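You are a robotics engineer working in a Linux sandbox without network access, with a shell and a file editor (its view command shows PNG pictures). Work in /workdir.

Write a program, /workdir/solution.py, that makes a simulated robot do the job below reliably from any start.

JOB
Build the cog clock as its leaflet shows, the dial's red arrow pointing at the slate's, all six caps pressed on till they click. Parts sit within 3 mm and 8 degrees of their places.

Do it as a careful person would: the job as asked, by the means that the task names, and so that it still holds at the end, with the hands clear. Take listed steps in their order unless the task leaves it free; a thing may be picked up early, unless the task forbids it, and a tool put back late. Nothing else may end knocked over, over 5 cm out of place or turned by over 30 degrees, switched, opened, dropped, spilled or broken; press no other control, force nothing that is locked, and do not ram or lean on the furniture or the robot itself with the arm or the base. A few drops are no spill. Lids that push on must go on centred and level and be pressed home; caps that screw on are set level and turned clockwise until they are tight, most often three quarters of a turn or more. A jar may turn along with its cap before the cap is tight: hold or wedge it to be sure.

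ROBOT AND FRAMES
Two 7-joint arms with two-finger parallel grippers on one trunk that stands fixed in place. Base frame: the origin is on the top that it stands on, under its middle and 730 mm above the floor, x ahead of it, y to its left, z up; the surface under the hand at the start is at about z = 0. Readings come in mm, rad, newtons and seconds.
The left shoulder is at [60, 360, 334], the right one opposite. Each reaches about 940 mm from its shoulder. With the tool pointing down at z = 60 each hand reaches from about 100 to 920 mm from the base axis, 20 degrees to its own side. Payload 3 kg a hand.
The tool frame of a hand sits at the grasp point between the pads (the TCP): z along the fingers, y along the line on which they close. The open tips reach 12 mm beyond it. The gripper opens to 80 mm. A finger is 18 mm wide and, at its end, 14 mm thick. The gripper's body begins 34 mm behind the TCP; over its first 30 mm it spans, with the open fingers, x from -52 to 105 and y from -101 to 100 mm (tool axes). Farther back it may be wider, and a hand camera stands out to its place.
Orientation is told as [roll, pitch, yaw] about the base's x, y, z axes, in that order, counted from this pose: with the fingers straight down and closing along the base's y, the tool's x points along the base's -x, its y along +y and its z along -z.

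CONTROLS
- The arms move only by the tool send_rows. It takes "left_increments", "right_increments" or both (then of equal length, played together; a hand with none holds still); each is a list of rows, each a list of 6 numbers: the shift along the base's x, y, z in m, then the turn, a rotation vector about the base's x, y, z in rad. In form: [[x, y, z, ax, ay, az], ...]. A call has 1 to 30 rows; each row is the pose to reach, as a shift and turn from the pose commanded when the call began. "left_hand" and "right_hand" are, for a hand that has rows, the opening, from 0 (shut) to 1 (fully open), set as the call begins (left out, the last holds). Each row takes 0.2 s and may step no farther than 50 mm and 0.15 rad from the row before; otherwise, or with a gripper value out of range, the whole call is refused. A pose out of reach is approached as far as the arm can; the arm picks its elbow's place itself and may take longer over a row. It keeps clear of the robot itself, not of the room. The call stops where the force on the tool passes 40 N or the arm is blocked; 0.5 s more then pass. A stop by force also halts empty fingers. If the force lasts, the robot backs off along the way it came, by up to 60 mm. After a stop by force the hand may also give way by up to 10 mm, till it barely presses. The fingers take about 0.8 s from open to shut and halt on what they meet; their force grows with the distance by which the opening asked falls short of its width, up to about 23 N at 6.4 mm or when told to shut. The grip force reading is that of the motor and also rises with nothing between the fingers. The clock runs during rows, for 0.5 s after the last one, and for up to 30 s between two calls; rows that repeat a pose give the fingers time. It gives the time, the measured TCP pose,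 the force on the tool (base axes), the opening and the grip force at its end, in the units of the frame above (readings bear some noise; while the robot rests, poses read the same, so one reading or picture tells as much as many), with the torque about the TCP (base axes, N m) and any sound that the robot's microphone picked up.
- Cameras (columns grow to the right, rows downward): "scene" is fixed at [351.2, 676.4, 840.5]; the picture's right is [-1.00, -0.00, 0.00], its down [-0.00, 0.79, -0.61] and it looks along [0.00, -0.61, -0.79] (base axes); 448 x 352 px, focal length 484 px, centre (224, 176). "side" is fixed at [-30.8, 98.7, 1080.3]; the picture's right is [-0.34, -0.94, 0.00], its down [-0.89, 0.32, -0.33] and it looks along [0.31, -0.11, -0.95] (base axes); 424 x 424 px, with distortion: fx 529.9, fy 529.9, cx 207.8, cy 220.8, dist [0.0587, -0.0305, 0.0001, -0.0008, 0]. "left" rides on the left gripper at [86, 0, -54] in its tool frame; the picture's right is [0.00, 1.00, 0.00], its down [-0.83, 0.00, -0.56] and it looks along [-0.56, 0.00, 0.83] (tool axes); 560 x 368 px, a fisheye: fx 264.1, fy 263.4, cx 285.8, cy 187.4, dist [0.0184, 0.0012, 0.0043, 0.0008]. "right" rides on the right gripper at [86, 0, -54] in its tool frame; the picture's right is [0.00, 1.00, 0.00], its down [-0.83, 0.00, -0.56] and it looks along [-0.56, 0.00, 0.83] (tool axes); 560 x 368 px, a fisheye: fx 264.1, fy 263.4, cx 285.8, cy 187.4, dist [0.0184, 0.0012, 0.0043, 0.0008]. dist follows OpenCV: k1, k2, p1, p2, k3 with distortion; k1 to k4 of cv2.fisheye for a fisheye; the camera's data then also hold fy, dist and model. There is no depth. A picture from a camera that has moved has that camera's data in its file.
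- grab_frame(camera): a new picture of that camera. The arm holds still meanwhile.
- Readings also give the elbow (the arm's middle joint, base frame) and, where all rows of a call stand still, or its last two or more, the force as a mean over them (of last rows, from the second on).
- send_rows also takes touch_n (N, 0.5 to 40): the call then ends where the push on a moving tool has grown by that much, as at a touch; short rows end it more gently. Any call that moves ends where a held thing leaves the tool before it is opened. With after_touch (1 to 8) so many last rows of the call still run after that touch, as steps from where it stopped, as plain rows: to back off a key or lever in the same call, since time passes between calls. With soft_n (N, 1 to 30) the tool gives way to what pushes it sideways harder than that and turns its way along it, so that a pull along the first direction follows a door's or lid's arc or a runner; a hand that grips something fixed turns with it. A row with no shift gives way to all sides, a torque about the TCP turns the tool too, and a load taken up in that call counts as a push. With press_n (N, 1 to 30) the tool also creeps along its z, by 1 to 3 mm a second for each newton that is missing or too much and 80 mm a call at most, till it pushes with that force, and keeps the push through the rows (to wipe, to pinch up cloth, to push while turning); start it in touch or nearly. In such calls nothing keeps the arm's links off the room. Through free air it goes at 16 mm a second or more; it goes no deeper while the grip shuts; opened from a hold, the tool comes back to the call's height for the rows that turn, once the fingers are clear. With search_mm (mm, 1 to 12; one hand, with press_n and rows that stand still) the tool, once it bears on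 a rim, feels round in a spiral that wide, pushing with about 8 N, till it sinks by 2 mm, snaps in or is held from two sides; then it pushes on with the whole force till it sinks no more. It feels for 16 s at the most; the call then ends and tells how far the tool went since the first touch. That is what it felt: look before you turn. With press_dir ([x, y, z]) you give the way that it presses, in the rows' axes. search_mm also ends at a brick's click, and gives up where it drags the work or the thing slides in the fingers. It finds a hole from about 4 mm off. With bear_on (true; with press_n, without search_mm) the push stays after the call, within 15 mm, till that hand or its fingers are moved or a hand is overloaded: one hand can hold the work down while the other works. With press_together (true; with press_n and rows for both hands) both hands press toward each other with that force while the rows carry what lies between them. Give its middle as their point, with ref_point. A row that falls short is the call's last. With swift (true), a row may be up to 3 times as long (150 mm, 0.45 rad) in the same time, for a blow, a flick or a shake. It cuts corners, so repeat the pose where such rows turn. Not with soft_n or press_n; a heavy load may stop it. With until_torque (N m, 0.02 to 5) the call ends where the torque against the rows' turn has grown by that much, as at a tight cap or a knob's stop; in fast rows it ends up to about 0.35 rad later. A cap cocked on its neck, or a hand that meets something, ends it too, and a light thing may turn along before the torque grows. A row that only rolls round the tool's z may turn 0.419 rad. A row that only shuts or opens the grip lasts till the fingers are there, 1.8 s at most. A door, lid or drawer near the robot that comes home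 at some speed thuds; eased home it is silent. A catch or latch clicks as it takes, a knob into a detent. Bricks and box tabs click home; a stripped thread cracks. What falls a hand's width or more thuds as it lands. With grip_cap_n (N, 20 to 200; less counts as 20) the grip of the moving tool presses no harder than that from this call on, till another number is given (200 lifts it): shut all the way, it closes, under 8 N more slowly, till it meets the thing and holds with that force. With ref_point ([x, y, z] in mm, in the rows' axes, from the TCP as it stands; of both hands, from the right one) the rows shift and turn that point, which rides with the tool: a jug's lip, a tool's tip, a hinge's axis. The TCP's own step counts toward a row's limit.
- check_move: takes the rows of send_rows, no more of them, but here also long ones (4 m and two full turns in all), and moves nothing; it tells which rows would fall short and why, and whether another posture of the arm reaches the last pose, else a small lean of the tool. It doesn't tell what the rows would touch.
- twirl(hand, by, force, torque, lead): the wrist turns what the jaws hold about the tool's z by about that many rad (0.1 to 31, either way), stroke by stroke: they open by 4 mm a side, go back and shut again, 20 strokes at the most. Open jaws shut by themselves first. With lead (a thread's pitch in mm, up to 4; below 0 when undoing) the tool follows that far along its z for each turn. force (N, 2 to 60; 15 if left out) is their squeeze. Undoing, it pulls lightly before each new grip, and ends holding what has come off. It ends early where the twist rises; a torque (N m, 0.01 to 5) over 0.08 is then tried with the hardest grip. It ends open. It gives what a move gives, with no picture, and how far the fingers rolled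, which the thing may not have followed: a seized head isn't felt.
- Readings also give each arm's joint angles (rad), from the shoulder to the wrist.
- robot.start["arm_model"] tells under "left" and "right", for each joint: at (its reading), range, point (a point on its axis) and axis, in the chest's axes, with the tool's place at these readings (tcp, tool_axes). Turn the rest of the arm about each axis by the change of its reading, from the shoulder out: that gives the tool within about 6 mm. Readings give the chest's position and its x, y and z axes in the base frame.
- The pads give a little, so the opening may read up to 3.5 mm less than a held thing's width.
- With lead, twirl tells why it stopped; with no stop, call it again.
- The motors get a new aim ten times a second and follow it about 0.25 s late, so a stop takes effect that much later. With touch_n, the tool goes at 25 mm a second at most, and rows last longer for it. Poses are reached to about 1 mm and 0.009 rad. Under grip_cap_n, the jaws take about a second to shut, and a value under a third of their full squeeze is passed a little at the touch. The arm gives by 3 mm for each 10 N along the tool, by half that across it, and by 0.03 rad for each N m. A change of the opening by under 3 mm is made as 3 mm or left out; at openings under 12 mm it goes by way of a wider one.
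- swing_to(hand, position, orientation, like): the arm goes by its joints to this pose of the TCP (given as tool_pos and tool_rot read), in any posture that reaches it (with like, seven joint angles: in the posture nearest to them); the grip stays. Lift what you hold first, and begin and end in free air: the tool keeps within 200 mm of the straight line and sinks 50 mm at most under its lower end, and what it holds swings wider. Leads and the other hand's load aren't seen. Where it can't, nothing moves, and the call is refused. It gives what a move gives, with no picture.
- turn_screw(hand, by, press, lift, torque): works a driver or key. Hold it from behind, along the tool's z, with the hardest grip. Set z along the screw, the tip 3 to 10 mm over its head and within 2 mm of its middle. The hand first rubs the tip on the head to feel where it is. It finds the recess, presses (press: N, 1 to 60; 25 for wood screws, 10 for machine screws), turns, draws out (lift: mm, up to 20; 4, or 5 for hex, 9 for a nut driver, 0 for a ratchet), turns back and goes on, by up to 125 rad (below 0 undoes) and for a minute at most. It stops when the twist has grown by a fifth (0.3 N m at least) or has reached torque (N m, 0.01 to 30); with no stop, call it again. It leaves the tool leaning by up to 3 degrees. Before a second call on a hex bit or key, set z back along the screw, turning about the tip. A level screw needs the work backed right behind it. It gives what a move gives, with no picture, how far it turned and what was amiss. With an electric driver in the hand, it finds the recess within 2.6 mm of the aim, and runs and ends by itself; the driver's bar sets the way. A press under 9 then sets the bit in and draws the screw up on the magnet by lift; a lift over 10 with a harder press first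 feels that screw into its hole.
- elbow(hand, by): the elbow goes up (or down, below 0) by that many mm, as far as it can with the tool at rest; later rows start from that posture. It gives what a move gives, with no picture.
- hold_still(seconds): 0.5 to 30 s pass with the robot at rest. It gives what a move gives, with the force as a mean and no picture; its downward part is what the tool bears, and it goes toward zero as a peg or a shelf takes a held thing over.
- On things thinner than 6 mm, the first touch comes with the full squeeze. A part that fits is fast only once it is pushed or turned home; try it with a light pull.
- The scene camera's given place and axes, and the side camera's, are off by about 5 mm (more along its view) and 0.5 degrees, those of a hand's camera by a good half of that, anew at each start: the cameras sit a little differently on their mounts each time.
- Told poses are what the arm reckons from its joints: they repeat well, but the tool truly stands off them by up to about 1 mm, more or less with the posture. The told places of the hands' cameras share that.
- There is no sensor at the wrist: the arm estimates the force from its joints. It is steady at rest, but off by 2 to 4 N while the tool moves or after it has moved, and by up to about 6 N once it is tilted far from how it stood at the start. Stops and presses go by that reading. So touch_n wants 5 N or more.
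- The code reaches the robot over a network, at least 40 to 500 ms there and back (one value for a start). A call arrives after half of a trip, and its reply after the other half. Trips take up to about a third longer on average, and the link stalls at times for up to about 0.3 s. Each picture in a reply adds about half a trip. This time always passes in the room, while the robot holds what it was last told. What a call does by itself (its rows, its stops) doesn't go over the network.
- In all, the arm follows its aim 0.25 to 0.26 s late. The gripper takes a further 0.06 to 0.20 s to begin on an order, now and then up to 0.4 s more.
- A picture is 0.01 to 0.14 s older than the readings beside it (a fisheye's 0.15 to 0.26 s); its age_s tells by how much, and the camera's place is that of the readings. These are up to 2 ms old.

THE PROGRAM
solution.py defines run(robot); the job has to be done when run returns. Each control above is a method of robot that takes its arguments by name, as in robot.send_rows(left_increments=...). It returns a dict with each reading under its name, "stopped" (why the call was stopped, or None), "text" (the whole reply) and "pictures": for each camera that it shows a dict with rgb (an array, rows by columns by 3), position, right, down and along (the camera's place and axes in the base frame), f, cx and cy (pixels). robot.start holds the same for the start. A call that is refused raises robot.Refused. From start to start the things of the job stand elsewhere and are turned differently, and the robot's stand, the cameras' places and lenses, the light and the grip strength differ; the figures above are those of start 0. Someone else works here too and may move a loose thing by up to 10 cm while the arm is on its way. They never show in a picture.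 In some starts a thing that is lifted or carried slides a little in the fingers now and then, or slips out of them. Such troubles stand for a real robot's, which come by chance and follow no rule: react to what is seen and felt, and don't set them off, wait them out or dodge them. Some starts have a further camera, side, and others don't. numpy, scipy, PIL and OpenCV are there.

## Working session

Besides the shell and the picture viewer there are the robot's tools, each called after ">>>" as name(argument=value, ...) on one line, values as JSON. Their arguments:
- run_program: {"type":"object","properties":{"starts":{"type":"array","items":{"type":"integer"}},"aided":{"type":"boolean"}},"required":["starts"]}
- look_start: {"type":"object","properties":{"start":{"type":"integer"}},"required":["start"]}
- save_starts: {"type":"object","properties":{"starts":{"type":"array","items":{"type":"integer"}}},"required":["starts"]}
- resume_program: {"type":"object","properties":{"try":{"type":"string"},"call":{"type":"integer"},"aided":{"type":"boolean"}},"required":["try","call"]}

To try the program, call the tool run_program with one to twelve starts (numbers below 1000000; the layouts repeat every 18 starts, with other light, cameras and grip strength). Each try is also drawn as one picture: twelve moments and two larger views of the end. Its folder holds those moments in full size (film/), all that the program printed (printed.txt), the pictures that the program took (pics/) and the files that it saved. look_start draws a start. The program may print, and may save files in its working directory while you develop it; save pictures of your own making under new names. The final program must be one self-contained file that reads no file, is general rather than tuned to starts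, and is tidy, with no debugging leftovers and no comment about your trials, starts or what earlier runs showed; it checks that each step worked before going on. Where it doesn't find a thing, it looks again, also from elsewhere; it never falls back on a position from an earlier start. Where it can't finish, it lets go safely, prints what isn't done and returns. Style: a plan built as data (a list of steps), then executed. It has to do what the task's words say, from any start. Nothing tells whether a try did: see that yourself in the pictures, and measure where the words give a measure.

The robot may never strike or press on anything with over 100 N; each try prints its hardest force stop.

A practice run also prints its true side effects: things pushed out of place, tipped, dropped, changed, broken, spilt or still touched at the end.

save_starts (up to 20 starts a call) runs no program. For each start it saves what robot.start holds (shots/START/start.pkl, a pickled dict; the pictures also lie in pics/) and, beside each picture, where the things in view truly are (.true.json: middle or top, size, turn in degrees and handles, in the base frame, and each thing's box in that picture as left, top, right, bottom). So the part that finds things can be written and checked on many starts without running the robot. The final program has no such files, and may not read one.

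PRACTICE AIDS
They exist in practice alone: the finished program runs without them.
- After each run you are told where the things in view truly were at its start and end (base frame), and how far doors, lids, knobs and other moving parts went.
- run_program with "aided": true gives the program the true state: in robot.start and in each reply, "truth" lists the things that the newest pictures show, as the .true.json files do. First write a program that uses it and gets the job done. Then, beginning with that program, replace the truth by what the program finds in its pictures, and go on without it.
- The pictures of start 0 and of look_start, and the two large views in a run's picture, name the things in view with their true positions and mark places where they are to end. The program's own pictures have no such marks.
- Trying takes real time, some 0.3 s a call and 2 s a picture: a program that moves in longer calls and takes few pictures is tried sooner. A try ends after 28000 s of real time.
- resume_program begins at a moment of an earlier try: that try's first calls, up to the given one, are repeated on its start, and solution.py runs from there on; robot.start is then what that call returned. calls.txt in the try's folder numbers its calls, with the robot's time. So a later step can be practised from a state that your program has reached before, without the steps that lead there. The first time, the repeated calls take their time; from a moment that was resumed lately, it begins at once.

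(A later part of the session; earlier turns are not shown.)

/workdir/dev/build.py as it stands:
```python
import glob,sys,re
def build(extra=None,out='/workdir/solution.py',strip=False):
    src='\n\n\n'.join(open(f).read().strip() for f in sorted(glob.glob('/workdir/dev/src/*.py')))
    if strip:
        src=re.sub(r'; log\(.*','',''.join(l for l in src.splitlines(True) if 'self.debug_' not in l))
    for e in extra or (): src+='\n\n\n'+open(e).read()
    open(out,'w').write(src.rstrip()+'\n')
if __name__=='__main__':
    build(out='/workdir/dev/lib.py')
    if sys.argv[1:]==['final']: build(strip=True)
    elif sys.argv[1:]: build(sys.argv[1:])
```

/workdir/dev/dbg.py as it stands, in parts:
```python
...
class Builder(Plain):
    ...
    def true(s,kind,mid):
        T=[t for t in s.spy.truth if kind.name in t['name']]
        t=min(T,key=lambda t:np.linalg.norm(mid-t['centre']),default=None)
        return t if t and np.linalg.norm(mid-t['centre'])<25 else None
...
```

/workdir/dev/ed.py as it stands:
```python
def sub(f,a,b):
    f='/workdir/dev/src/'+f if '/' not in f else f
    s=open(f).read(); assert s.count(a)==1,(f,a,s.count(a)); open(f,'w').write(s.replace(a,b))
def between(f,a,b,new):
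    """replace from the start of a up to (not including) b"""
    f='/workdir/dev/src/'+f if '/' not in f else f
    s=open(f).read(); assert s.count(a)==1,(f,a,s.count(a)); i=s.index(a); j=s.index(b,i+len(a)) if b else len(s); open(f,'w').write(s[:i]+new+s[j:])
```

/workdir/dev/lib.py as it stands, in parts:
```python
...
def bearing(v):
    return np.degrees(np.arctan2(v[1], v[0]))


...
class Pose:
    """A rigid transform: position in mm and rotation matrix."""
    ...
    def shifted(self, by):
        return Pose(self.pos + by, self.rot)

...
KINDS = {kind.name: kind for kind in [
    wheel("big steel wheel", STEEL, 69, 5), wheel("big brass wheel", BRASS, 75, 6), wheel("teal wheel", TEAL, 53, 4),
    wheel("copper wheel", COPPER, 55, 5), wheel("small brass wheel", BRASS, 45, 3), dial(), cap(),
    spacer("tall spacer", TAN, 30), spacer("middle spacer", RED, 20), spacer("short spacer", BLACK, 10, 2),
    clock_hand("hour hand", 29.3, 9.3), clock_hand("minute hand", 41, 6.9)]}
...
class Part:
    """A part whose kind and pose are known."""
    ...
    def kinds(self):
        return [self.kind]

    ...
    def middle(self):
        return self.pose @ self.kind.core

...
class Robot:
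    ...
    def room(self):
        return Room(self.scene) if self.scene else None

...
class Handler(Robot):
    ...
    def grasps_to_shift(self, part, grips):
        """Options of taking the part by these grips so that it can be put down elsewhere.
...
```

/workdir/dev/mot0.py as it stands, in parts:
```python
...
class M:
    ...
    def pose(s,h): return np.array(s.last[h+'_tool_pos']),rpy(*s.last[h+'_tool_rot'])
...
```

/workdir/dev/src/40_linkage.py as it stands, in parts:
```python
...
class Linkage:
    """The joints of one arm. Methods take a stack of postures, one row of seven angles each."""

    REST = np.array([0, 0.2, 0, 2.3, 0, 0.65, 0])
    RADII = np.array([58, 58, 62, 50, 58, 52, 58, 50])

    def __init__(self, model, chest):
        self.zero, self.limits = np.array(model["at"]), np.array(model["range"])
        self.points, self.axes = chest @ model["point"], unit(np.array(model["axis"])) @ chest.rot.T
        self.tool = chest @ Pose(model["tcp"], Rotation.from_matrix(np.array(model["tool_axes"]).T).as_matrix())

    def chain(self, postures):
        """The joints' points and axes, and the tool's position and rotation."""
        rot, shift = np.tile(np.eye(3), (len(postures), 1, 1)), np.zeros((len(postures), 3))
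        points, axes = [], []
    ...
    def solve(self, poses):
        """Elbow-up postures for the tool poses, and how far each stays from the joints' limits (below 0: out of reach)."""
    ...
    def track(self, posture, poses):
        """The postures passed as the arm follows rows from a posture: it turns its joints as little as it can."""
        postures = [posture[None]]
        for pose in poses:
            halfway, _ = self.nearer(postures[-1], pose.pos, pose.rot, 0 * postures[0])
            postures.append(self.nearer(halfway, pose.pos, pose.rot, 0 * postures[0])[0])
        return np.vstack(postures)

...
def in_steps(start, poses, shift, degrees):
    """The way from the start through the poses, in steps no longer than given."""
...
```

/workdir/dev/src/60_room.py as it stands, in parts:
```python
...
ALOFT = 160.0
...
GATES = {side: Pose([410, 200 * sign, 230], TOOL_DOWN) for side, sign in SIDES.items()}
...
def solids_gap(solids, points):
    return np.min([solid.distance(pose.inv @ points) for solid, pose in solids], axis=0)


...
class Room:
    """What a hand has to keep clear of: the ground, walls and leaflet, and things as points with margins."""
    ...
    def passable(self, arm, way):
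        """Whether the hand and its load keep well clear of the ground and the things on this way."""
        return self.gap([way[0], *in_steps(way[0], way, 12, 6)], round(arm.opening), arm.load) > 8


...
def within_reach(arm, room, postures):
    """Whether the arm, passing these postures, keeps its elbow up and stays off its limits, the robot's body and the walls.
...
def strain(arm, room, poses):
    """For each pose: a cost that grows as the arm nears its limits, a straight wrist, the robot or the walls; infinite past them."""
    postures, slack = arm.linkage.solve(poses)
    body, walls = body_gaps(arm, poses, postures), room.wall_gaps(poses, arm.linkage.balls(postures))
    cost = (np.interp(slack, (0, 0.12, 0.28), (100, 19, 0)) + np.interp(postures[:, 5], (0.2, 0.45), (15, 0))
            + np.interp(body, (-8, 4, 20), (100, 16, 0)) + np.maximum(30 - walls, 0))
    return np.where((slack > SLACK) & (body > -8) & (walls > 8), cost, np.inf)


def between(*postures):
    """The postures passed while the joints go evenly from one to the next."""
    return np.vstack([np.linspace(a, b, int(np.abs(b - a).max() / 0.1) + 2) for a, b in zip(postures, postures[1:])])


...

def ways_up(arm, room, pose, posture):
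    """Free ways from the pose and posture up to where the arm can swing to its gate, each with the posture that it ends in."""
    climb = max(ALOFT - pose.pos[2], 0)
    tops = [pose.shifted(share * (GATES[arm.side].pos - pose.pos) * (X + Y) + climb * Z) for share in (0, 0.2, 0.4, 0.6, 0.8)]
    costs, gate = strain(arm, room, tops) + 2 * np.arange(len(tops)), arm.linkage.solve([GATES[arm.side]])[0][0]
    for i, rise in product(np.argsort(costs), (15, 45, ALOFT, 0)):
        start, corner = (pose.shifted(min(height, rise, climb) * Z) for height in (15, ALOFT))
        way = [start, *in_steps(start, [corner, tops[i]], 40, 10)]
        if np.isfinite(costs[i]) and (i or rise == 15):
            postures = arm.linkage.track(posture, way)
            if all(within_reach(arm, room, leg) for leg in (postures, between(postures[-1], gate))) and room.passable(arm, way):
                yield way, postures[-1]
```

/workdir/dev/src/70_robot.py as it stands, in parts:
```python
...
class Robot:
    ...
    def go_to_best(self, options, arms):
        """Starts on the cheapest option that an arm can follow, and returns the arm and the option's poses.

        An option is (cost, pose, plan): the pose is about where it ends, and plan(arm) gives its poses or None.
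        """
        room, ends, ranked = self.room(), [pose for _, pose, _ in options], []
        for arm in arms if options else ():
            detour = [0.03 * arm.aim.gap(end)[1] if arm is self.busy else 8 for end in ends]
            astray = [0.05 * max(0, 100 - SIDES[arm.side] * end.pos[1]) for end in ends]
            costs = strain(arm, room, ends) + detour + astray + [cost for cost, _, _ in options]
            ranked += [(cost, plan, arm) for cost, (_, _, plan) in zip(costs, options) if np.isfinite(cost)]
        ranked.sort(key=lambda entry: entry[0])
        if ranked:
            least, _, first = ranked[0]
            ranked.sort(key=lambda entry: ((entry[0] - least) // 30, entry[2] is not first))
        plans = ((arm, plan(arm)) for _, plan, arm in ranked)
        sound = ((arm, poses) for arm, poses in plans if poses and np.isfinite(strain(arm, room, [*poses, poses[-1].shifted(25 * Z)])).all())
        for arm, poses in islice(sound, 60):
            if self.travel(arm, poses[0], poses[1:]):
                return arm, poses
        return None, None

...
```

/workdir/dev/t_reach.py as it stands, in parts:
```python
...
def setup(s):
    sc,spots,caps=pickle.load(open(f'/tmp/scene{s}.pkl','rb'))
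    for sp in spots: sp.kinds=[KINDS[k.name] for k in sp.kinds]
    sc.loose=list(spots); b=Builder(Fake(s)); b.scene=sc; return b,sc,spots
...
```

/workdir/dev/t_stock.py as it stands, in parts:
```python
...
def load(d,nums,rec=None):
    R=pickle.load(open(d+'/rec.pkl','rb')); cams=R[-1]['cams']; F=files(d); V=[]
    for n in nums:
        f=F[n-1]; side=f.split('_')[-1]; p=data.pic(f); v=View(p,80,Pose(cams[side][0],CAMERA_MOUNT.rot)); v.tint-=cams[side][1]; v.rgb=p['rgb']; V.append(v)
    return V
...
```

```bash
cd /workdir && python dev/brief.py 030_start8 880 | cut -c1-220 | head -50; cat runs/030_start8/printed.txt | tail -20; ls runs/030_start8
```

```text
== 030_start8
 take 885 cap 96 (left 14.9 hub [-0.3 0.0 11.2] tilt 25 yaw -30 j [0.5 0.1 2.3]) p108 sh0.81 d[0.9 0.7] 1s
STEP 905 dial centre t 1192 cpu 109
 examine 920 p112 [285.3 -241.8 17.0] 10 -> (dial [286.4 -241.7 19.7] e[1.4 0.3 1.7] tilt 0/0 ey 0.2) 1s
 take 937 dial 72 (left 14.9 hub [-0.6 -0.0 12.4] tilt 12 yaw 173 j [0.7 0.0 1.7]) p113 sh0.45 d[0.3 -0.4] 1s
STEP 951 hour hand centre t 1252 cpu 113
 take 951 hour hand 88 None  0s
(16 checks) take 1000 hour hand 3870 (right 13.9 hub [-7.8 0.0 11.8] tilt 46 yaw 53 j [0.2 0.1 3.0]) p116 sh0.64 d[-0.9 0.5] 13s
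 aside 1007 [361.5 -203.0 16.5] tilt 0
 examine 1018 p118 [361.5 -203.0 16.5] 12 -> (hour hand [361.7 -203.7 16.5] e[0.9 0.6 -0.5] tilt 0/0 ey 0.4) 2s
 take 1030 hour hand 88 (right 13.9 hub [0.0 0.0 10.1] tilt 12 yaw 25 j [0.2 0.0 2.8]) p119 sh0.50 d[0.1 -0.1] 0s
STEP 1044 minute hand centre t 1372 cpu 130
 take 1056 minute hand 88 (right 13.9 hub [0.1 0.0 10.6] tilt 12 yaw 36 j [0.4 0.0 2.4]) p122 sh0.60 d[-1.2 -1.6] 1s
  load 1061 p123 firm sh0.30 net-24 d[0.6 -0.2 0.0] r[0.0 0.3] e[1.1 0.9 -0.4] tilt 0/0 ey 0.7 | -20
STEP 1070 cap centre t 1406 cpu 131
 examine 1092 p126 [3.5 238.9 5.0] 10 -> (cap [5.8 237.8 6.0] e[0.9 1.8 0.0] tilt 0/0 ey 0.0) 2s
 take 1092 cap 96 None  0s
(3 checks) take 1112 cap 4320 (left 14.9 hub [-2.9 0.0 11.5] tilt 40 yaw -135 j [0.1 0.0 3.0]) p127 sh0.80 d[-0.3 0.2] 15s
 aside 1122 [360.8 216.3 18.0] tilt 0
 examine 1129 p129 [360.8 216.3 18.0] 12 -> (cap [361.1 216.8 18.0] e[0.1 0.8 0.0] tilt 0/0 ey 0.0) 1s
 take 1141 cap 96 (left 14.7 hub [-0.3 0.0 9.9] tilt 12 yaw -44 j [0.2 -0.0 2.8]) p130 sh0.69 d[0.2 -0.4] 1s
  seated 1151 1.9
END 1172 p133 t 1565 cpu 155
short spacer: the right arm was stopped on its way
The clock is built.
calls.txt
film
film.png
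log.txt
moves.pkl
pics
printed.txt
rec.pkl
solution.py
```

```bash
cd /workdir && grep -n -B8 -A10 "stopped on its way" runs/030_start8/log.txt | cut -c1-260
```

```text
59-  slate sh0.82 d[1.5, -0.0, 0.3] yaw -87.7 tilt 0.5
60-  confirm 362 p51 sh0.35 d[-0.0, 0.0, -0.5] dyaw 0.0 e[1.6, 1.3, -0.0] tilt 0/0 ey 0.0
61-STEP 362 short spacer right t 442 cpu 43
62-  # 376 check (row 10: the arm would meet the robot's body; short by 4.0 mm and 0.035 rad; another postu
63-  # 377 check (row 10: the arm would meet the robot's body; short by 4.0 mm and 0.035 rad; another postu
64-  # 381 swing_to {'hand': 'right'} [99.5, -71.7, 219.2] F [0.7, -2.2, 0.2] w 79.6 the arm was blocked 
65-  # 381 swing off [1.7, -0.5, -0.3, 2.8, -0.0, 1.1, -0.0] [2.4, -0.1, 0.0, 2.7, -0.3, 1.3, -0.2]
66-  NEAR POST right [362.0, 342.3, 204.5, 110.4, 35.2, 14.4, 50.9, 45.5] -14.7 [1.7, -0.5, -0.3, 2.8, -0.0, 1.1, -0.0]
67:  TROUBLE the right arm was stopped on its way
68-  # 382 send_rows {} [99.5, -71.7, 239.0] F [-0.5, 0.1, -0.3] w 79.6 the arm was blocked (upper arm on something outside) 
69-  NEAR POST right [375.6, 357.0, 217.1, 117.3, 36.0, 15.6, 50.9, 45.4] -14.7 [1.6, -0.5, -0.3, 2.8, -0.0, 1.1, 0.0]
70-  NEAR POST right [296.2, 274.3, 149.6, 79.3, 28.8, 8.0, 50.5, 45.1] -14.6 [1.7, -0.3, -0.3, 2.9, 0.0, 0.8, -0.1]
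71- examine 389 p54 [39.5, -222.4, 5.0] 10 -> ('hour hand', [42.1, -225.8, 4.5], 'e[1.0, -0.5, -0.5] tilt 0/0 ey 1.0') 3s
72- examine 408 p56 [162.6, 449.3, 5.0] 10 -> ('short spacer', [165.9, 447.5, 5.0], 'e[0.0, 0.5, 0.0] tilt 0/0 ey 0.0') 4s
73- take 408 short spacer 40 None  0s
74- take 420 short spacer 2058 ('left', 14.7, 'hub', [-5.9, 0.0, 10.4], 'tilt', 53, 'yaw', 45, 'j', [0.3, 0.0, 2.9]) p57 sh0.75 d[-0.0, 0.2] 8s
75- aside 425 [319.9, 576.5, 5.1] tilt 1
76- examine 432 p59 [319.9, 576.5, 5.1] 12 -> ('short spacer', [319.7, 576.3, 5.0], 'e[0.8, 0.3, 0.0] tilt 0/0 ey 0.0') 1s
77- take 444 short spacer 96 ('left', 14.9, 'hub', [0.3, -0.0, 10.5], 'tilt', 12, 'yaw', 41, 'j', [0.2, 0.0, 2.8]) p60 sh0.63 d[0.4, 0.4] 0s
```

```bash
cd /workdir && cat > /tmp/e.py <<'EOF'
from ed import *
between('60_room.py','def ways_up(',None,'''def ways_up(arm, room, pose, posture):
    """Free ways from the pose and posture up to where the arm can swing to its gate, each with the posture that it ends in.

    Last come those that leave it to the robot to get round its own post, unless the elbow could meet a wall meanwhile.
    """
    climb, roundabout = max(ALOFT - pose.pos[2], 0), []
    tops = [pose.shifted(share * (GATES[arm.side].pos - pose.pos) * (X + Y) + climb * Z) for share in (0, 0.2, 0.4, 0.6, 0.8)]
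    costs, gate = strain(arm, room, tops) + 2 * np.arange(len(tops)), arm.linkage.solve([GATES[arm.side]])[0][0]
    for i, rise in product(np.argsort(costs), (15, 45, ALOFT, 0)):
        start, corner = (pose.shifted(min(height, rise, climb) * Z) for height in (15, ALOFT))
        way = [start, *in_steps(start, [corner, tops[i]], 40, 10)]
        if np.isfinite(costs[i]) and (i or rise == 15):
            postures = arm.linkage.track(posture, way)
            if within_reach(arm, room, postures) and room.passable(arm, way):
                if within_reach(arm, room, between(postures[-1], gate)):
                    yield way, postures[-1]
                else:
                    roundabout.append((way, postures[-1]))
    if solids_gap(room.solids, arm.linkage.points[1]) > Linkage.ELBOW_REACH:
        yield from roundabout
''')
sub('40_linkage.py','''    RADII = np.array([58, 58, 62, 50, 58, 52, 58, 50])
''','''    RADII = np.array([58, 58, 62, 50, 58, 52, 58, 50])
    ELBOW_REACH = 400.0
''')
sub('60_room.py','''            + np.interp(body, (-8, 4, 20), (100, 16, 0)) + np.maximum(30 - walls, 0))''','''            + np.interp(body, (-8, 4, 20), (100, 16, 0)) + np.interp(postures[:, 0], (1.5, 1.7), (0, 100)) + np.maximum(30 - walls, 0))''')
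sub('60_room.py','''a cost that grows as the arm nears its limits, a straight wrist, the robot or the walls; infinite past them."""''','''a cost that grows as the arm nears its limits, a straight wrist, the robot or the walls; infinite past them.

    Reaching round behind the post costs, too.
    """''')
EOF
PYTHONPATH=/workdir/dev python /tmp/e.py && python dev/build.py dev/dbg.py && cd dev && cat > /tmp/q.py <<'EOF'
from t_reach import *
for s in range(18):
    b,sc,spots=setup(s); r=Room(sc)
    print(s,[round(float(solids_gap(r.solids,a.linkage.points[1]))) for a in b.arms],[ (sp.kinds[0].name,sp.middle[:2]) for sp in spots if sp.middle[0]<70 and sp.weight>0.5])
EOF
PYTHONPATH=. timeout 100 python /tmp/q.py; timeout 400 python t_picks.py | grep -E "^(8|9|4) "
```

```text
4 cap [ 60. 245.   6.] l c62 n1 j1 1.2 | r - n0 11s
4 cap [ 95. 171.   6.] l c17 n1 j1 1.0 | r c14 n1 j1 1.3 11s
8 cap [  6. 238.   6.] l c195 n1 j1 2.2 | r - n0 9s
8 hour hand [  42. -226.    4.] l - n0 | r c103 n1 j1 1.3 7s
8 cap [ 38. 199.   6.] l c45 n1 j1 1.2 | r c67 n1 j1 1.1 9s
8 cap [  77. -104.    6.] l c13 n1 j1 1.4 | r c20 n1 j1 1.2 8s
8 tall spacer [ 91. 204.  15.] l c16 n1 j1 1.0 | r c12 n1 j1 1.1 25s
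9 cap [-29. 112.   6.] l - n31 | r - n0 12s
9 cap [-23. 207.   6.] l c134 n1 j1 2.3 | r - n0 11s
9 cap [  52. -127.    6.] l c22 n1 j1 1.3 | r c40 n1 j1 1.1 9s
9 cap [ 62. 161.   6.] l c60 n1 j1 1.1 | r c36 n1 j1 1.3 9s
9 tall spacer [103. 169.  15.] l c15 n1 j1 0.8 | r c9 n1 j1 1.3 25sTraceback (most recent call last):
  File "/tmp/q.py", line 1, in <module>
    from t_reach import *
  File "/workdir/dev/t_reach.py", line 2, in <module>
    from lib import *; import lib,data,pickle,time
    ^^^^^^^^^^^^^^^^^
  File "/workdir/dev/lib.py", line 5, in <module>
    import cv2
ModuleNotFoundError: No module named 'cv2'
```

```bash
cd /workdir/dev && cp /tmp/q.py t_q.py && timeout 100 python t_q.py; cat > t_p5.py <<'EOF'
from t_reach import *
np.set_printoptions(precision=2)
b,sc,spots=setup(9); part=Part(KINDS['cap'],Pose([-29,112,0])); sc.loose=[part]; room=Room(sc)
opts=list(b.grasps_to_shift(part,steady_holds)); arm=b.arms[0]; arm.aim=GATES[arm.side]; arm.opening=80
c=strain(arm,room,[o[1] for o in opts])+[o[0] for o in opts]; n=0; print(np.isfinite(c).sum())
for i in np.argsort(c):
    if not np.isfinite(c[i]) or n>100: break
    w=opts[i][2](arm)
    if w and np.isfinite(strain(arm,room,[*w,w[-1].shifted(25*Z)])).all():
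        n+=1; q=arm.linkage.solve(w[:1])[0][0]; r=next(ways_up(arm,room,w[0],q),None)
        if r or n<4: print(n,round(c[i]),round(180-w[0].tilt),round(bearing(-w[0].rot[:,0])),q,r and r[1])
EOF
timeout 300 python t_p5.py | head -20
```

```text
0 [584, 234] []
1 [593, 231] [('cap', array([  55., -169.])), ('cap', array([ 63., 157.]))]
2 [596, 333] []
3 [583, 233] [('cap', array([  59., -158.]))]
4 [581, 238] [('cap', array([ 56., 246.]))]
5 [580, 227] [('cap', array([  55., -144.]))]
6 [579, 332] [('cap', array([  56., -203.]))]
7 [588, 230] []
8 [547, 182] [('cap', array([  3., 239.])), ('short spacer', array([  41., -224.])), ('cap', array([ 36., 200.]))]
9 [533, 229] [('cap', array([-33., 111.])), ('cap', array([-26., 208.])), ('cap', array([  50., -127.])), ('cap', array([ 60., 159.]))]
10 [590, 231] []
11 [591, 232] []
12 [595, 333] []
13 [587, 330] []
14 [587, 282] []
15 [582, 232] [('cap', array([ 61., 212.]))]
16 [589, 235] []
17 [537, 284] [('cap', array([  14., -197.]))]
166
1 130 40 120 [ 2.17  0.13  0.06  2.99 -1.93  0.7  -0.04] None
2 131 40 125 [ 2.2   0.14  0.04  2.97 -1.82  0.69 -0.05] None
3 132 53 135 [ 2.46  0.28  0.01  2.88 -1.47  0.93  0.02] None
31 154 56 145 [ 2.53  0.31 -0.01  2.84 -1.24  0.97  0.01] [ 2.55 -0.28  0.03  3.   -0.97  1.17 -0.42]
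32 154 53 150 [ 2.49  0.29 -0.02  2.85 -1.19  0.92 -0.  ] [ 2.53 -0.32  0.03  3.01 -0.88  1.16 -0.44]
39 156 56 150 [ 2.54  0.31 -0.02  2.83 -1.15  0.97  0.  ] [ 2.57 -0.27  0.03  2.99 -0.88  1.21 -0.4 ]
47 159 56 155 [ 2.54  0.32 -0.03  2.8  -1.06  0.98 -0.02] [ 2.56 -0.22  0.02  2.94 -0.83  1.23 -0.38]
48 159 56 140 [ 2.52  0.31 -0.01  2.84 -1.33  0.97  0.01] [ 2.54 -0.29  0.03  3.02 -1.05  1.14 -0.44]
62 170 53 155 [ 2.49  0.3  -0.02  2.83 -1.1   0.93 -0.02] [ 2.52 -0.27  0.03  2.97 -0.83  1.19 -0.41]
73 177 50 155 [ 2.45  0.26 -0.02  2.85 -1.12  0.88 -0.04] [ 2.48 -0.32  0.03  2.99 -0.82  1.14 -0.45]
89 188 56 160 [ 2.52  0.34 -0.03  2.77 -0.97  0.99 -0.04] [ 2.54 -0.18  0.02  2.9  -0.77  1.26 -0.36]
96 194 56 150 [ 2.53  0.32 -0.02  2.81 -1.15  0.98 -0.02] [ 2.55 -0.23  0.02  2.96 -0.91  1.2  -0.4 ]
98 197 53 160 [ 2.48  0.31 -0.03  2.8  -1.01  0.94 -0.04] [ 2.5  -0.23  0.03  2.93 -0.77  1.21 -0.39]
```

```bash
cd /workdir/dev && cat > t_p6.py <<'EOF'
from t_picks import *
from multiprocessing import Pool
J=[(17,'cap',([16,-197,0],)),(15,'cap',([63,212,0],)),(3,'cap',([61,-158,0],))]
for t in Pool(2).imap(job,J): print(t)
EOF
timeout 300 python t_p6.py; python - <<'EOF'
import json,glob
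for f in glob.glob('/workdir/shots/17/pics/*.true.json'):
    for t in json.load(open(f)) if isinstance(json.load(open(f)),list) else json.load(open(f)).get('things',[]):
        if 'cap' in t['name']: print(f[-22:],t['name'],t['centre'])
EOF
```

```text
17 cap [  16. -197.    6.] l - n0 | r c144 n6 j1 1.2 10s
15 cap [ 63. 212.   6.] l c21 n1 j1 1.2 | r c21 n1 j1 1.2 10s
3 cap [  61. -158.    6.] l c40 n1 j1 1.3 | r c41 n1 j1 1.0 12s
ics/000_side.true.json pearl cap [96.0, 77.0, 6.0]
ics/000_side.true.json pearl cap [120.0, -222.0, 6.0]
ics/000_side.true.json pearl cap [149.0, 190.0, 18.0]
cs/000_scene.true.json pearl cap [96.0, 77.0, 6.0]
cs/000_scene.true.json pearl cap [120.0, -222.0, 6.0]
cs/000_scene.true.json pearl cap [149.0, 190.0, 18.0]
cs/000_right.true.json pearl cap [96.0, 77.0, 6.0]
cs/000_right.true.json pearl cap [120.0, -222.0, 6.0]
cs/000_right.true.json pearl cap [149.0, 190.0, 18.0]
ics/000_left.true.json pearl cap [96.0, 77.0, 6.0]
ics/000_left.true.json pearl cap [120.0, -222.0, 6.0]
ics/000_left.true.json pearl cap [149.0, 190.0, 18.0]
```

```bash
cd /workdir && cat > /tmp/e.py <<'EOF'
from ed import *
sub('70_robot.py','islice(sound, 60)','islice(sound, 100)')
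EOF
PYTHONPATH=/workdir/dev python /tmp/e.py && python dev/build.py dev/dbg.py
```

```text
(no output)
```

>>> run_program(starts=[14,15,16,17], aided=true)

```text
start 14: the program ran to its end; ended at 1454 s after 986 calls; force stops 0; side effects: none; picture: runs/031_start14/film.png
truly, at the start (base frame, mm): slate plaque middle [365.0, -50.0, 52.0], turned -90.0 degrees; big brass wheel middle [329.0, 142.0, 18.0], turned 49.0 degrees; copper wheel middle [475.0, 158.0, 18.0], turned 64.0 degrees; short spacer middle [251.0, 189.0, 17.0], turned -179.0 degrees; big steel wheel middle [489.0, -385.0, 18.0], turned 74.0 degrees; teal wheel middle [433.0, -224.0, 18.0], turned 37.0 degrees; short spacer middle [177.0, 210.0, 8.0], turned -88.0 degrees; small brass wheel middle [499.0, -15.0, 18.0], turned 72.0 degrees; middle spacer middle [282.0, 330.0, 10.0], turned -108.0 degrees; tall spacer middle [164.0, 300.0, 8.0], turned 88.0 degrees; clock dial middle [335.0, -342.0, 18.0], turned -90.0 degrees; hour hand middle [187.0, -69.0, 16.0], turned -89.0 degrees; minute hand middle [326.0, -467.0, 5.0], turned 172.0 degrees; pearl cap middle [226.0, 61.0, 18.0], turned 10.0 degrees; pearl cap middle [204.0, -168.0, 18.0], turned 23.0 degrees; pearl cap middle [227.0, 132.0, 18.0], turned -58.0 degrees
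truly, at the end (base frame, mm): slate plaque middle [366.0, -48.0, 52.0], turned -90.0 degrees; big brass wheel middle [396.0, 16.0, 30.0], turned 90.0 degrees; copper wheel middle [342.0, 28.0, 40.0], turned -17.0 degrees; short spacer middle [383.0, -126.0, 29.0], turned -180.0 degrees; big steel wheel middle [333.0, -110.0, 30.0], turned 54.0 degrees; teal wheel middle [383.0, -126.0, 40.0], turned 2.0 degrees; short spacer middle [342.0, 28.0, 29.0], turned 52.0 degrees; small brass wheel middle [418.0, -98.0, 50.0], turned 31.0 degrees; middle spacer middle [418.0, -98.0, 34.0], turned -105.0 degrees; tall spacer middle [366.0, -48.0, 39.0], turned -167.0 degrees; clock dial middle [366.0, -48.0, 60.0], turned -89.0 degrees; hour hand middle [372.0, -39.0, 71.0], turned -32.0 degrees; minute hand middle [375.0, -63.0, 80.0], turned -150.0 degrees; pearl cap middle [342.0, 28.0, 52.0], turned 8.0 degrees; pearl cap middle [396.0, 16.0, 42.0], turned -42.0 degrees; pearl cap middle [383.0, -126.0, 52.0], turned -87.0 degrees
The clock is built.

start 15: the program ran to its end; ended at 1693 s after 984 calls; force stops 0; side effects: none; picture: runs/031_start15/film.png
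truly, at the start (base frame, mm): slate plaque middle [375.0, 34.0, 52.0], turned -172.0 degrees; big brass wheel middle [450.0, 310.0, 18.0], turned -90.0 degrees; copper wheel middle [485.0, 209.0, 18.0], turned -29.0 degrees; short spacer middle [206.0, 217.0, 17.0], turned 42.0 degrees; big steel wheel middle [476.0, -333.0, 18.0], turned -107.0 degrees; teal wheel middle [442.0, -197.0, 18.0], turned 170.0 degrees; short spacer middle [282.0, 384.0, 8.0], turned -179.0 degrees; small brass wheel middle [363.0, 234.0, 18.0], turned 143.0 degrees; middle spacer middle [244.0, 303.0, 22.0], turned -13.0 degrees; tall spacer middle [287.0, 229.0, 27.0], turned 86.0 degrees; clock dial middle [335.0, -292.0, 18.0], turned -90.0 degrees; hour hand middle [195.0, -309.0, 17.0], turned 113.0 degrees; minute hand middle [98.0, -118.0, 5.0], turned 149.0 degrees; pearl cap middle [200.0, 152.0, 18.0], turned 175.0 degrees; pearl cap middle [197.0, -175.0, 18.0], turned -68.0 degrees; pearl cap middle [254.0, 245.0, 18.0], turned 73.0 degrees
truly, at the end (base frame, mm): slate plaque middle [377.0, 34.0, 52.0], turned -172.0 degrees; big brass wheel middle [445.0, 13.0, 30.0], turned -52.0 degrees; copper wheel middle [450.0, 68.0, 40.0], turned -28.0 degrees; short spacer middle [449.0, 68.0, 29.0], turned 153.0 degrees; big steel wheel middle [312.0, 59.0, 30.0], turned -171.0 degrees; teal wheel middle [302.0, 7.0, 40.0], turned -173.0 degrees; short spacer middle [303.0, 7.0, 29.0], turned 33.0 degrees; small brass wheel middle [335.0, -24.0, 50.0], turned -173.0 degrees; middle spacer middle [335.0, -24.0, 34.0], turned -69.0 degrees; tall spacer middle [377.0, 34.0, 39.0], turned 87.0 degrees; clock dial middle [377.0, 34.0, 60.0], turned -171.0 degrees; hour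 hand middle [387.0, 30.0, 71.0], turned -115.0 degrees; minute hand middle [364.0, 24.0, 80.0], turned 128.0 degrees; pearl cap middle [449.0, 68.0, 52.0], turned -159.0 degrees; pearl cap middle [335.0, -24.0, 62.0], turned -60.0 degrees; pearl cap middle [445.0, 13.0, 42.0], turned 81.0 degrees
hour hand: the hour hand can't be brought to its pin as it is held
The clock is built.

start 16: the program ran to its end; ended at 1493 s after 1056 calls; force stops 0; side effects: none; picture: runs/031_start16/film.png
truly, at the start (base frame, mm): slate plaque middle [365.0, 0.0, 52.0], turned -90.0 degrees; big brass wheel middle [525.0, 315.0, 17.0], turned 86.0 degrees; copper wheel middle [397.0, 298.0, 18.0], turned -34.0 degrees; short spacer middle [306.0, 165.0, 17.0], turned -23.0 degrees; big steel wheel middle [475.0, -289.0, 18.0], turned -5.0 degrees; teal wheel middle [437.0, -179.0, 18.0], turned 147.0 degrees; short spacer middle [152.0, 198.0, 5.0], turned -173.0 degrees; small brass wheel middle [333.0, 223.0, 18.0], turned -90.0 degrees; middle spacer middle [141.0, 233.0, 10.0], turned 43.0 degrees; tall spacer middle [176.0, 337.0, 15.0], turned 57.0 degrees; clock dial middle [328.0, -332.0, 18.0], turned 129.0 degrees; hour hand middle [118.0, -21.0, 5.0], turned 128.0 degrees; minute hand middle [99.0, -118.0, 5.0], turned 168.0 degrees; pearl cap middle [203.0, 186.0, 18.0], turned -170.0 degrees; pearl cap middle [173.0, -138.0, 6.0], turned 169.0 degrees; pearl cap middle [237.0, 220.0, 18.0], turned -90.0 degrees
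truly, at the end (base frame, mm): slate plaque middle [366.0, -2.0, 52.0], turned -90.0 degrees; big brass wheel middle [396.0, 62.0, 30.0], turned 29.0 degrees; copper wheel middle [342.0, 74.0, 40.0], turned -91.0 degrees; short spacer middle [341.0, 74.0, 29.0], turned -25.0 degrees; big steel wheel middle [332.0, -64.0, 30.0], turned -90.0 degrees; teal wheel middle [382.0, -80.0, 40.0], turned 91.0 degrees; short spacer middle [382.0, -80.0, 29.0], turned 172.0 degrees; small brass wheel middle [418.0, -52.0, 50.0], turned -90.0 degrees; middle spacer middle [418.0, -52.0, 34.0], turned 59.0 degrees; tall spacer middle [366.0, -2.0, 39.0], turned 72.0 degrees; clock dial middle [366.0, -2.0, 60.0], turned -90.0 degrees; hour hand middle [371.0, 7.0, 71.0], turned -33.0 degrees; minute hand middle [374.0, -17.0, 80.0], turned -150.0 degrees; pearl cap middle [332.0, -64.0, 42.0], turned -158.0 degrees; pearl cap middle [383.0, -80.0, 52.0], turned 139.0 degrees; pearl cap middle [395.0, 62.0, 42.0], turned -90.0 degrees
cap: the fingers met something on their way to the cap
The clock is built.

start 17: the program ran to its end; ended at 1834 s after 1163 calls; force stops 0; side effects: none; picture: runs/031_start17/film.png
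truly, at the start (base frame, mm): slate plaque middle [315.0, -50.0, 52.0], turned -90.0 degrees; big brass wheel middle [421.0, 239.0, 18.0], turned 24.0 degrees; copper wheel middle [446.0, 145.0, 18.0], turned -97.0 degrees; short spacer middle [178.0, 112.0, 17.0], turned 108.0 degrees; big steel wheel middle [403.0, -393.0, 18.0], turned -11.0 degrees; teal wheel middle [427.0, -215.0, 18.0], turned 65.0 degrees; short spacer middle [148.0, 243.0, 17.0], turned 157.0 degrees; small brass wheel middle [309.0, 158.0, 18.0], turned 157.0 degrees; middle spacer middle [248.0, 120.0, 22.0], turned -56.0 degrees; tall spacer middle [96.0, 257.0, 15.0], turned -123.0 degrees; clock dial middle [285.0, -342.0, 18.0], turned -90.0 degrees; hour hand middle [173.0, -379.0, 17.0], turned 37.0 degrees; minute hand middle [153.0, -52.0, 17.0], turned 122.0 degrees; pearl cap middle [96.0, 77.0, 6.0], turned 122.0 degrees; pearl cap middle [120.0, -222.0, 6.0], turned -175.0 degrees; pearl cap middle [149.0, 190.0, 18.0], turned -31.0 degrees
truly, at the end (base frame, mm): slate plaque middle [318.0, -51.0, 52.0], turned -90.0 degrees; big brass wheel middle [348.0, 13.0, 30.0], turned 31.0 degrees; copper wheel middle [294.0, 25.0, 40.0], turned -162.0 degrees; short spacer middle [335.0, -129.0, 29.0], turned 124.0 degrees; big steel wheel middle [284.0, -113.0, 30.0], turned -90.0 degrees; teal wheel middle [335.0, -129.0, 40.0], turned 180.0 degrees; short spacer middle [294.0, 25.0, 29.0], turned 105.0 degrees; small brass wheel middle [370.0, -101.0, 50.0], turned 150.0 degrees; middle spacer middle [369.0, -101.0, 34.0], turned -58.0 degrees; tall spacer middle [318.0, -51.0, 39.0], turned -77.0 degrees; clock dial middle [318.0, -51.0, 60.0], turned -91.0 degrees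; hour hand middle [324.0, -43.0, 71.0], turned -33.0 degrees; minute hand middle [326.0, -66.0, 80.0], turned -150.0 degrees; pearl cap middle [294.0, 25.0, 52.0], turned 134.0 degrees; pearl cap middle [370.0, -101.0, 62.0], turned -172.0 degrees; pearl cap middle [284.0, -113.0, 42.0], turned -63.0 degrees
tall spacer: the fingers did not close squarely on the tall spacer
short spacer: the short spacer does not sit right
dial: the dial does not sit right
Stopping: no hand can get at the cap.
Not done: the cap on the centre pin.
```

```bash
cd /workdir && python dev/brief.py 031_start17 | cut -c1-200
```

```text
== 031_start17
[4 big steel wheel lower right]  stock 33 19 slate [315.7 -51.3 24.0] -90.0
[72 big brass wheel upper left]   entry 109 False nudgebrink 0 [0.1 0.1] at [0.6 0.4] depth 3.0 left
[121 tall spacer centre]  take 132 tall spacer 96 None  0s
  TROUBLE the fingers did not close squarely on the tall spacer
 examine 161 p24 [97.6 255.5 15.0] 10 -> (tall spacer [84.0 251.4 8.0] e[1.0 -1.6 -0.0] tilt 90/90 ey 0.0) 1s
 take 161 tall spacer 0 None  0s
 take 161 tall spacer 455 None  3s
 take 161 tall spacer 3855 None  5s
 push 161 tall spacer [84.0 251.4 8.0] False 0s
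 take 180 short spacer 2477 (left 14.5 hub [-6.6 0.0 9.9] tilt 53 yaw -57 j [0.2 -0.1 2.8]) p27 sh0.70 d[-0.0 -0.1] 11s
 aside 185 [362.4 236.1 17.1] tilt 1
 take 185 tall spacer 0 None  0s
 take 185 tall spacer 455 None  3s
(2 checks) take 189 tall spacer 3855 None  6s
 push 189 tall spacer [84.0 251.4 8.0] False 0s
 take 216 cap 2592 (left 14.9 hub [-6.7 -0.0 10.1] tilt 50 yaw -43 j [0.2 0.0 2.8]) p30 sh0.73 d[0.2 0.0] 13s
 aside 223 [401.9 396.7 6.0] tilt 0
 take 223 tall spacer 0 None  0s
 take 223 tall spacer 455 None  3s
 take 236 tall spacer 3855 (left 29.7 hub [-5.8 0.0 11.5] tilt 56 yaw -65 j [0.3 0.1 2.9]) p31 sh0.75 d[0.0 -0.4] 6s
 aside 242 [381.2 476.1 8.0] tilt 90
 examine 253 p33 [381.2 476.1 8.0] 30 -> (tall spacer [381.1 475.6 8.0] e[1.0 -1.3 -0.0] tilt 90/90 ey 0.0) 2s
 take 253 tall spacer 0 None  0s
 aside 273 [401.5 476.9 15.5] tilt 4
[312 middle spacer upper right]   entry 341 False nudgebrink 0 [-0.6 -0.5] at [-0.5 -0.3] depth 1.6 left
  entry 346 False nudgebrink -1 [-0.9 0.1] at [-0.7 0.3] depth 2.1 left
[357 short spacer left] [396 short spacer right]   entry 427 False nudgebrink 0 [-0.1 -0.2] at [0.4 -0.0] depth 3.0 left
  seated 439 22.9
  TROUBLE the short spacer does not sit right
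  load 460 p60 firm sh0.16 net-18 d[-1.7 -0.0 -0.1] r[0.0 -0.0] e[-1.0 0.9 -4.4] tilt 0/15 ey 0.0 | -5
  seated 468 20.3
[469 teal wheel right]   entry 507 False nudgebrink 0 [0.6 0.1] at [-1.0 -0.0] depth 3.2 right
[516 copper wheel left] [558 small brass wheel upper right]   entry 593 False nudgebrink 0 [-0.2 0.1] at [0.4 -0.1] depth 2.8 left
  entry 598 False nudgebrink -1 [-1.0 0.2] at [-3.1 -0.1] depth 2.1 left
  load 600 p78 firm sh0.43 net19 d[-0.8 -0.1 -0.1] r[0.1 0.2] e[0.8 -0.9 0.1] tilt 7/9 ey 0.9 | SLID sh0.58 net39 d[0.5 0.0 -0.4] r[7.3 0.4]
[611 cap lower right] [658 cap upper left] [716 cap left]   seated 751 1.7
[759 cap right]   seated 803 2.0
[815 cap upper right]  take 831 cap 24 None  0s
 take 843 cap 1499 (right 14.5 hub [-7.9 0.0 11.4] tilt 46 yaw 25 j [0.2 0.1 3.0]) p103 sh0.80 d[-0.3 -0.4] 9s
 aside 850 [362.5 -502.9 6.0] tilt 0
  # 857 swing off [0.4 0.0 -0.4 2.6 -0.8 1.2 -0.5] [0.0 0.0 0.0 2.6 -0.8 1.2 -0.5]
[889 dial centre]   TROUBLE the dial does not sit right
 take 953 dial 72 (left 14.9 hub [0.0 -0.0 12.0] tilt 0 yaw -83 j [0.2 -0.0 2.5]) p115 sh0.74 d[-0.8 0.1] 4s
  entry 963 False nudgebrink 0 [-0.3 0.0] at [1.0 -0.5] depth 2.0 left
  entry 969 False nudgebrink -1 [-0.9 -0.2] at [0.1 -0.2] depth 1.6 left
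[980 hour hand centre]  take 1014 hour hand 88 None  0s
 take 1027 hour hand 3767 (right 13.5 hub [-7.9 0.0 11.3] tilt 53 yaw -13 j [0.2 -0.0 2.9]) p124 sh0.75 d[0.1 -0.4] 14s
 aside 1033 [362.3 -523.3 5.0] tilt 1
[1060 minute hand centre] [1090 cap centre]  stock 1144 1 slate [318.7 -52.4 24.0] -89.8
 take 1153 cap 96 None  0s
(2 checks) take 1157 cap 4320 None  26s
 take 1157 cap 3960 None  14s
 push 1157 cap [15.5 -197.2 6.0] False 0s
FAILED no hand can get at the cap
END 1163 p143 t 1834 cpu 259
```

```bash
cd /workdir && python dev/brief.py 031_start15,031_start16,031_start14 | cut -c1-200
```

```text
== 031_start15
[4 big steel wheel lower right]  stock 33 19 slate [375.8 34.1 24.0] -172.3
[72 big brass wheel upper left] [118 tall spacer centre] [150 middle spacer upper right] [197 short spacer left]   seated 247 21.5
[248 short spacer right]  examine 267 p35 [283.5 384.2 5.0] 10 -> (short spacer [283.8 384.0 8.2] e[1.8 0.0 0.2] tilt 87/90 ey 0.0) 5s
 take 267 short spacer 0 None  0s
 aside 284 [372.3 468.3 5.9] tilt 173
[321 teal wheel right] [367 copper wheel left] [411 small brass wheel upper right] [449 cap lower right]   seated 496 2.6
[517 cap upper left]   seated 556 2.3
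[572 cap left]   seated 601 1.8
[617 cap right]  take 628 cap 96 None  0s
 take 641 cap 4320 (left 15.0 hub [-5.5 -0.0 10.5] tilt 53 yaw -49 j [0.3 0.1 2.9]) p77 sh0.85 d[-0.2 0.1] 17s
 aside 647 [371.7 227.8 18.1] tilt 1
  seated 678 1.5
[694 cap upper right]   seated 728 1.6
[736 dial centre] [785 hour hand centre]   TROUBLE the hour hand cant be brought to its pin as it is held
 aside 840 [331.6 -152.1 16.7] tilt 0
[887 minute hand centre]   load 909 p105 firm sh0.19 net-29 d[-0.0 -0.0 -0.0] r[-0.0 0.8] e[1.3 -0.6 -0.8] tilt 0/0 ey -1.0 | -15
[916 cap centre]   seated 963 2.0
END 984 p112 t 1693 cpu 122
== 031_start16
[4 big steel wheel lower right]  stock 33 19 slate [365.9 -1.5 24.0] -89.7
[67 big brass wheel upper left]  examine 86 p15 [524.9 314.5 5.0] 10 -> (big brass wheel [526.3 314.1 16.5] e[1.3 -0.9 -0.5] tilt 17/17 ey 0.2) 3s
[110 tall spacer centre]  take 125 tall spacer 96 None  0s
 take 137 tall spacer 2640 (left 14.4 hub [-8.2 -0.0 18.1] tilt 56 yaw -10 j [0.2 0.2 2.9]) p21 sh0.76 d[0.1 0.1] 21s
 aside 142 [370.2 466.8 15.5] tilt 4
[175 middle spacer upper right] [220 short spacer left] [262 short spacer right]   seated 310 21.0
[311 teal wheel right] [351 copper wheel left] [396 small brass wheel upper right]   entry 433 False nudgebrink 0 [-0.1 -1.3] at [-0.1 0.5] depth 2.8 right
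[444 cap lower right]   seated 494 1.8
[502 cap upper left] [559 cap left]   seated 594 1.9
[602 cap right]  examine 623 p74 [172.0 -140.8 5.0] 10 -> (cap [173.7 -139.3 6.0] e[0.8 -1.3 0.0] tilt 180/180 ey 0.0) 2s
 take 623 cap 0 None  0s
  TROUBLE the fingers met something on their way to the cap
 examine 656 p77 [173.7 -139.3 6.0] 10 -> (cap [174.1 -139.6 6.0] e[1.2 -1.6 0.0] tilt 180/180 ey 0.0) 2s
 take 656 cap 0 None  0s
 take 673 cap 1084 (right 14.8 hub [-7.6 -0.0 11.5] tilt 40 yaw 19 j [0.2 0.1 2.8]) p78 sh0.72 d[-0.1 -0.1] 10s
 aside 681 [392.4 -193.6 21.3] tilt 107
 examine 696 p80 [392.4 -193.6 21.3] 30 -> (cap [395.4 -199.1 20.9] e[0.3 -1.1 0.9] tilt 87/90 ey 0.0) 3s
 take 696 cap 0 None  0s
 aside 713 [392.1 -193.9 19.1] tilt 8
[760 cap upper right]   seated 803 2.0
[811 dial centre] [860 hour hand centre] [912 minute hand centre]   load 945 p105 firm sh0.21 net-30 d[-1.3 -0.0 -0.2] r[0.0 2.0] e[1.4 -1.0 -0.5] tilt 0/0 ey -1.6 | -11
  entry 950 False nudgebrink 0 [0.1 -0.1] at [-1.3 0.8] depth 2.5 right
  load 952 p106 firm sh0.24 net-30 d[-0.0 -0.2 -0.0] r[-0.0 -0.2] e[1.4 -1.1 -0.4] tilt 0/0 ey -2.1 | -9
[961 cap centre] (1 checks) take 984 cap 96 None  1s
 take 998 cap 2688 (right 14.8 hub [-5.9 0.0 10.3] tilt 53 yaw 10 j [0.2 0.0 2.8]) p110 sh0.60 d[0.1 0.2] 17s
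 aside 1003 [373.4 -453.1 6.1] tilt 1
  seated 1035 1.7
END 1056 p116 t 1493 cpu 156
== 031_start14
[4 big steel wheel lower right]  stock 33 20 slate [365.5 -49.2 24.0] -89.9
[72 big brass wheel upper left] [117 tall spacer centre]  examine 132 p20 [163.1 300.7 5.0] 10 -> (tall spacer [164.8 301.4 8.0] e[0.8 1.5 -0.0] tilt 90/90 ey 0.0) 1s
 take 132 tall spacer 0 None  0s
 take 132 tall spacer 450 None  3s
 take 132 tall spacer 2371 None  5s
 push 132 tall spacer [164.8 301.4 8.0] False 0s
 examine 146 p22 [176.9 211.8 5.0] 10 -> (short spacer [177.3 211.6 8.2] e[0.3 1.7 0.2] tilt 87/90 ey 0.0) 4s
 aside 165 [331.6 157.6 19.8] tilt 24
 take 165 tall spacer 0 None  0s
 take 165 tall spacer 450 None  3s
 take 165 tall spacer 2371 None  5s
 push 165 tall spacer [164.8 301.4 8.0] False 0s
 take 192 cap 288 (left 14.8 hub [-8.3 -0.0 11.8] tilt 50 yaw 15 j [0.2 0.0 2.7]) p26 sh0.56 d[-0.1 0.0] 4s
 aside 197 [371.9 238.6 18.0] tilt 0
 take 197 tall spacer 0 None  0s
 aside 223 [451.4 258.8 28.2] tilt 11
[261 middle spacer upper right] [308 short spacer left] [361 short spacer right] [393 teal wheel right] [439 copper wheel left] [485 small brass wheel upper right] [524 cap lower right] [567 cap upper
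[613 cap left] [661 cap right]   seated 698 1.8
[706 cap upper right]   seated 758 1.6
[766 dial centre] [812 hour hand centre]  examine 831 p95 [183.9 -69.5 6.9] 10 -> (hour hand [180.0 -69.1 8.7] e[1.1 0.2 1.0] tilt 42/41 ey 0.5) 6s
 take 831 hour hand 0 None  0s
 take 843 hour hand 518 (right 13.6 hub [-6.0 -0.0 10.0] tilt 31 yaw -3 j [0.2 0.1 2.8]) p96 sh0.59 d[-0.2 0.3] 6s
 aside 850 [372.7 -261.4 18.8] tilt 20
[884 minute hand centre]   load 908 p105 firm sh0.16 net-34 d[0.1 0.1 -0.1] r[-0.0 1.5] e[1.0 1.3 -0.1] tilt 0/0 ey -1.3 | -19
[917 cap centre]   seated 961 2.1
END 986 p112 t 1454 cpu 129
```

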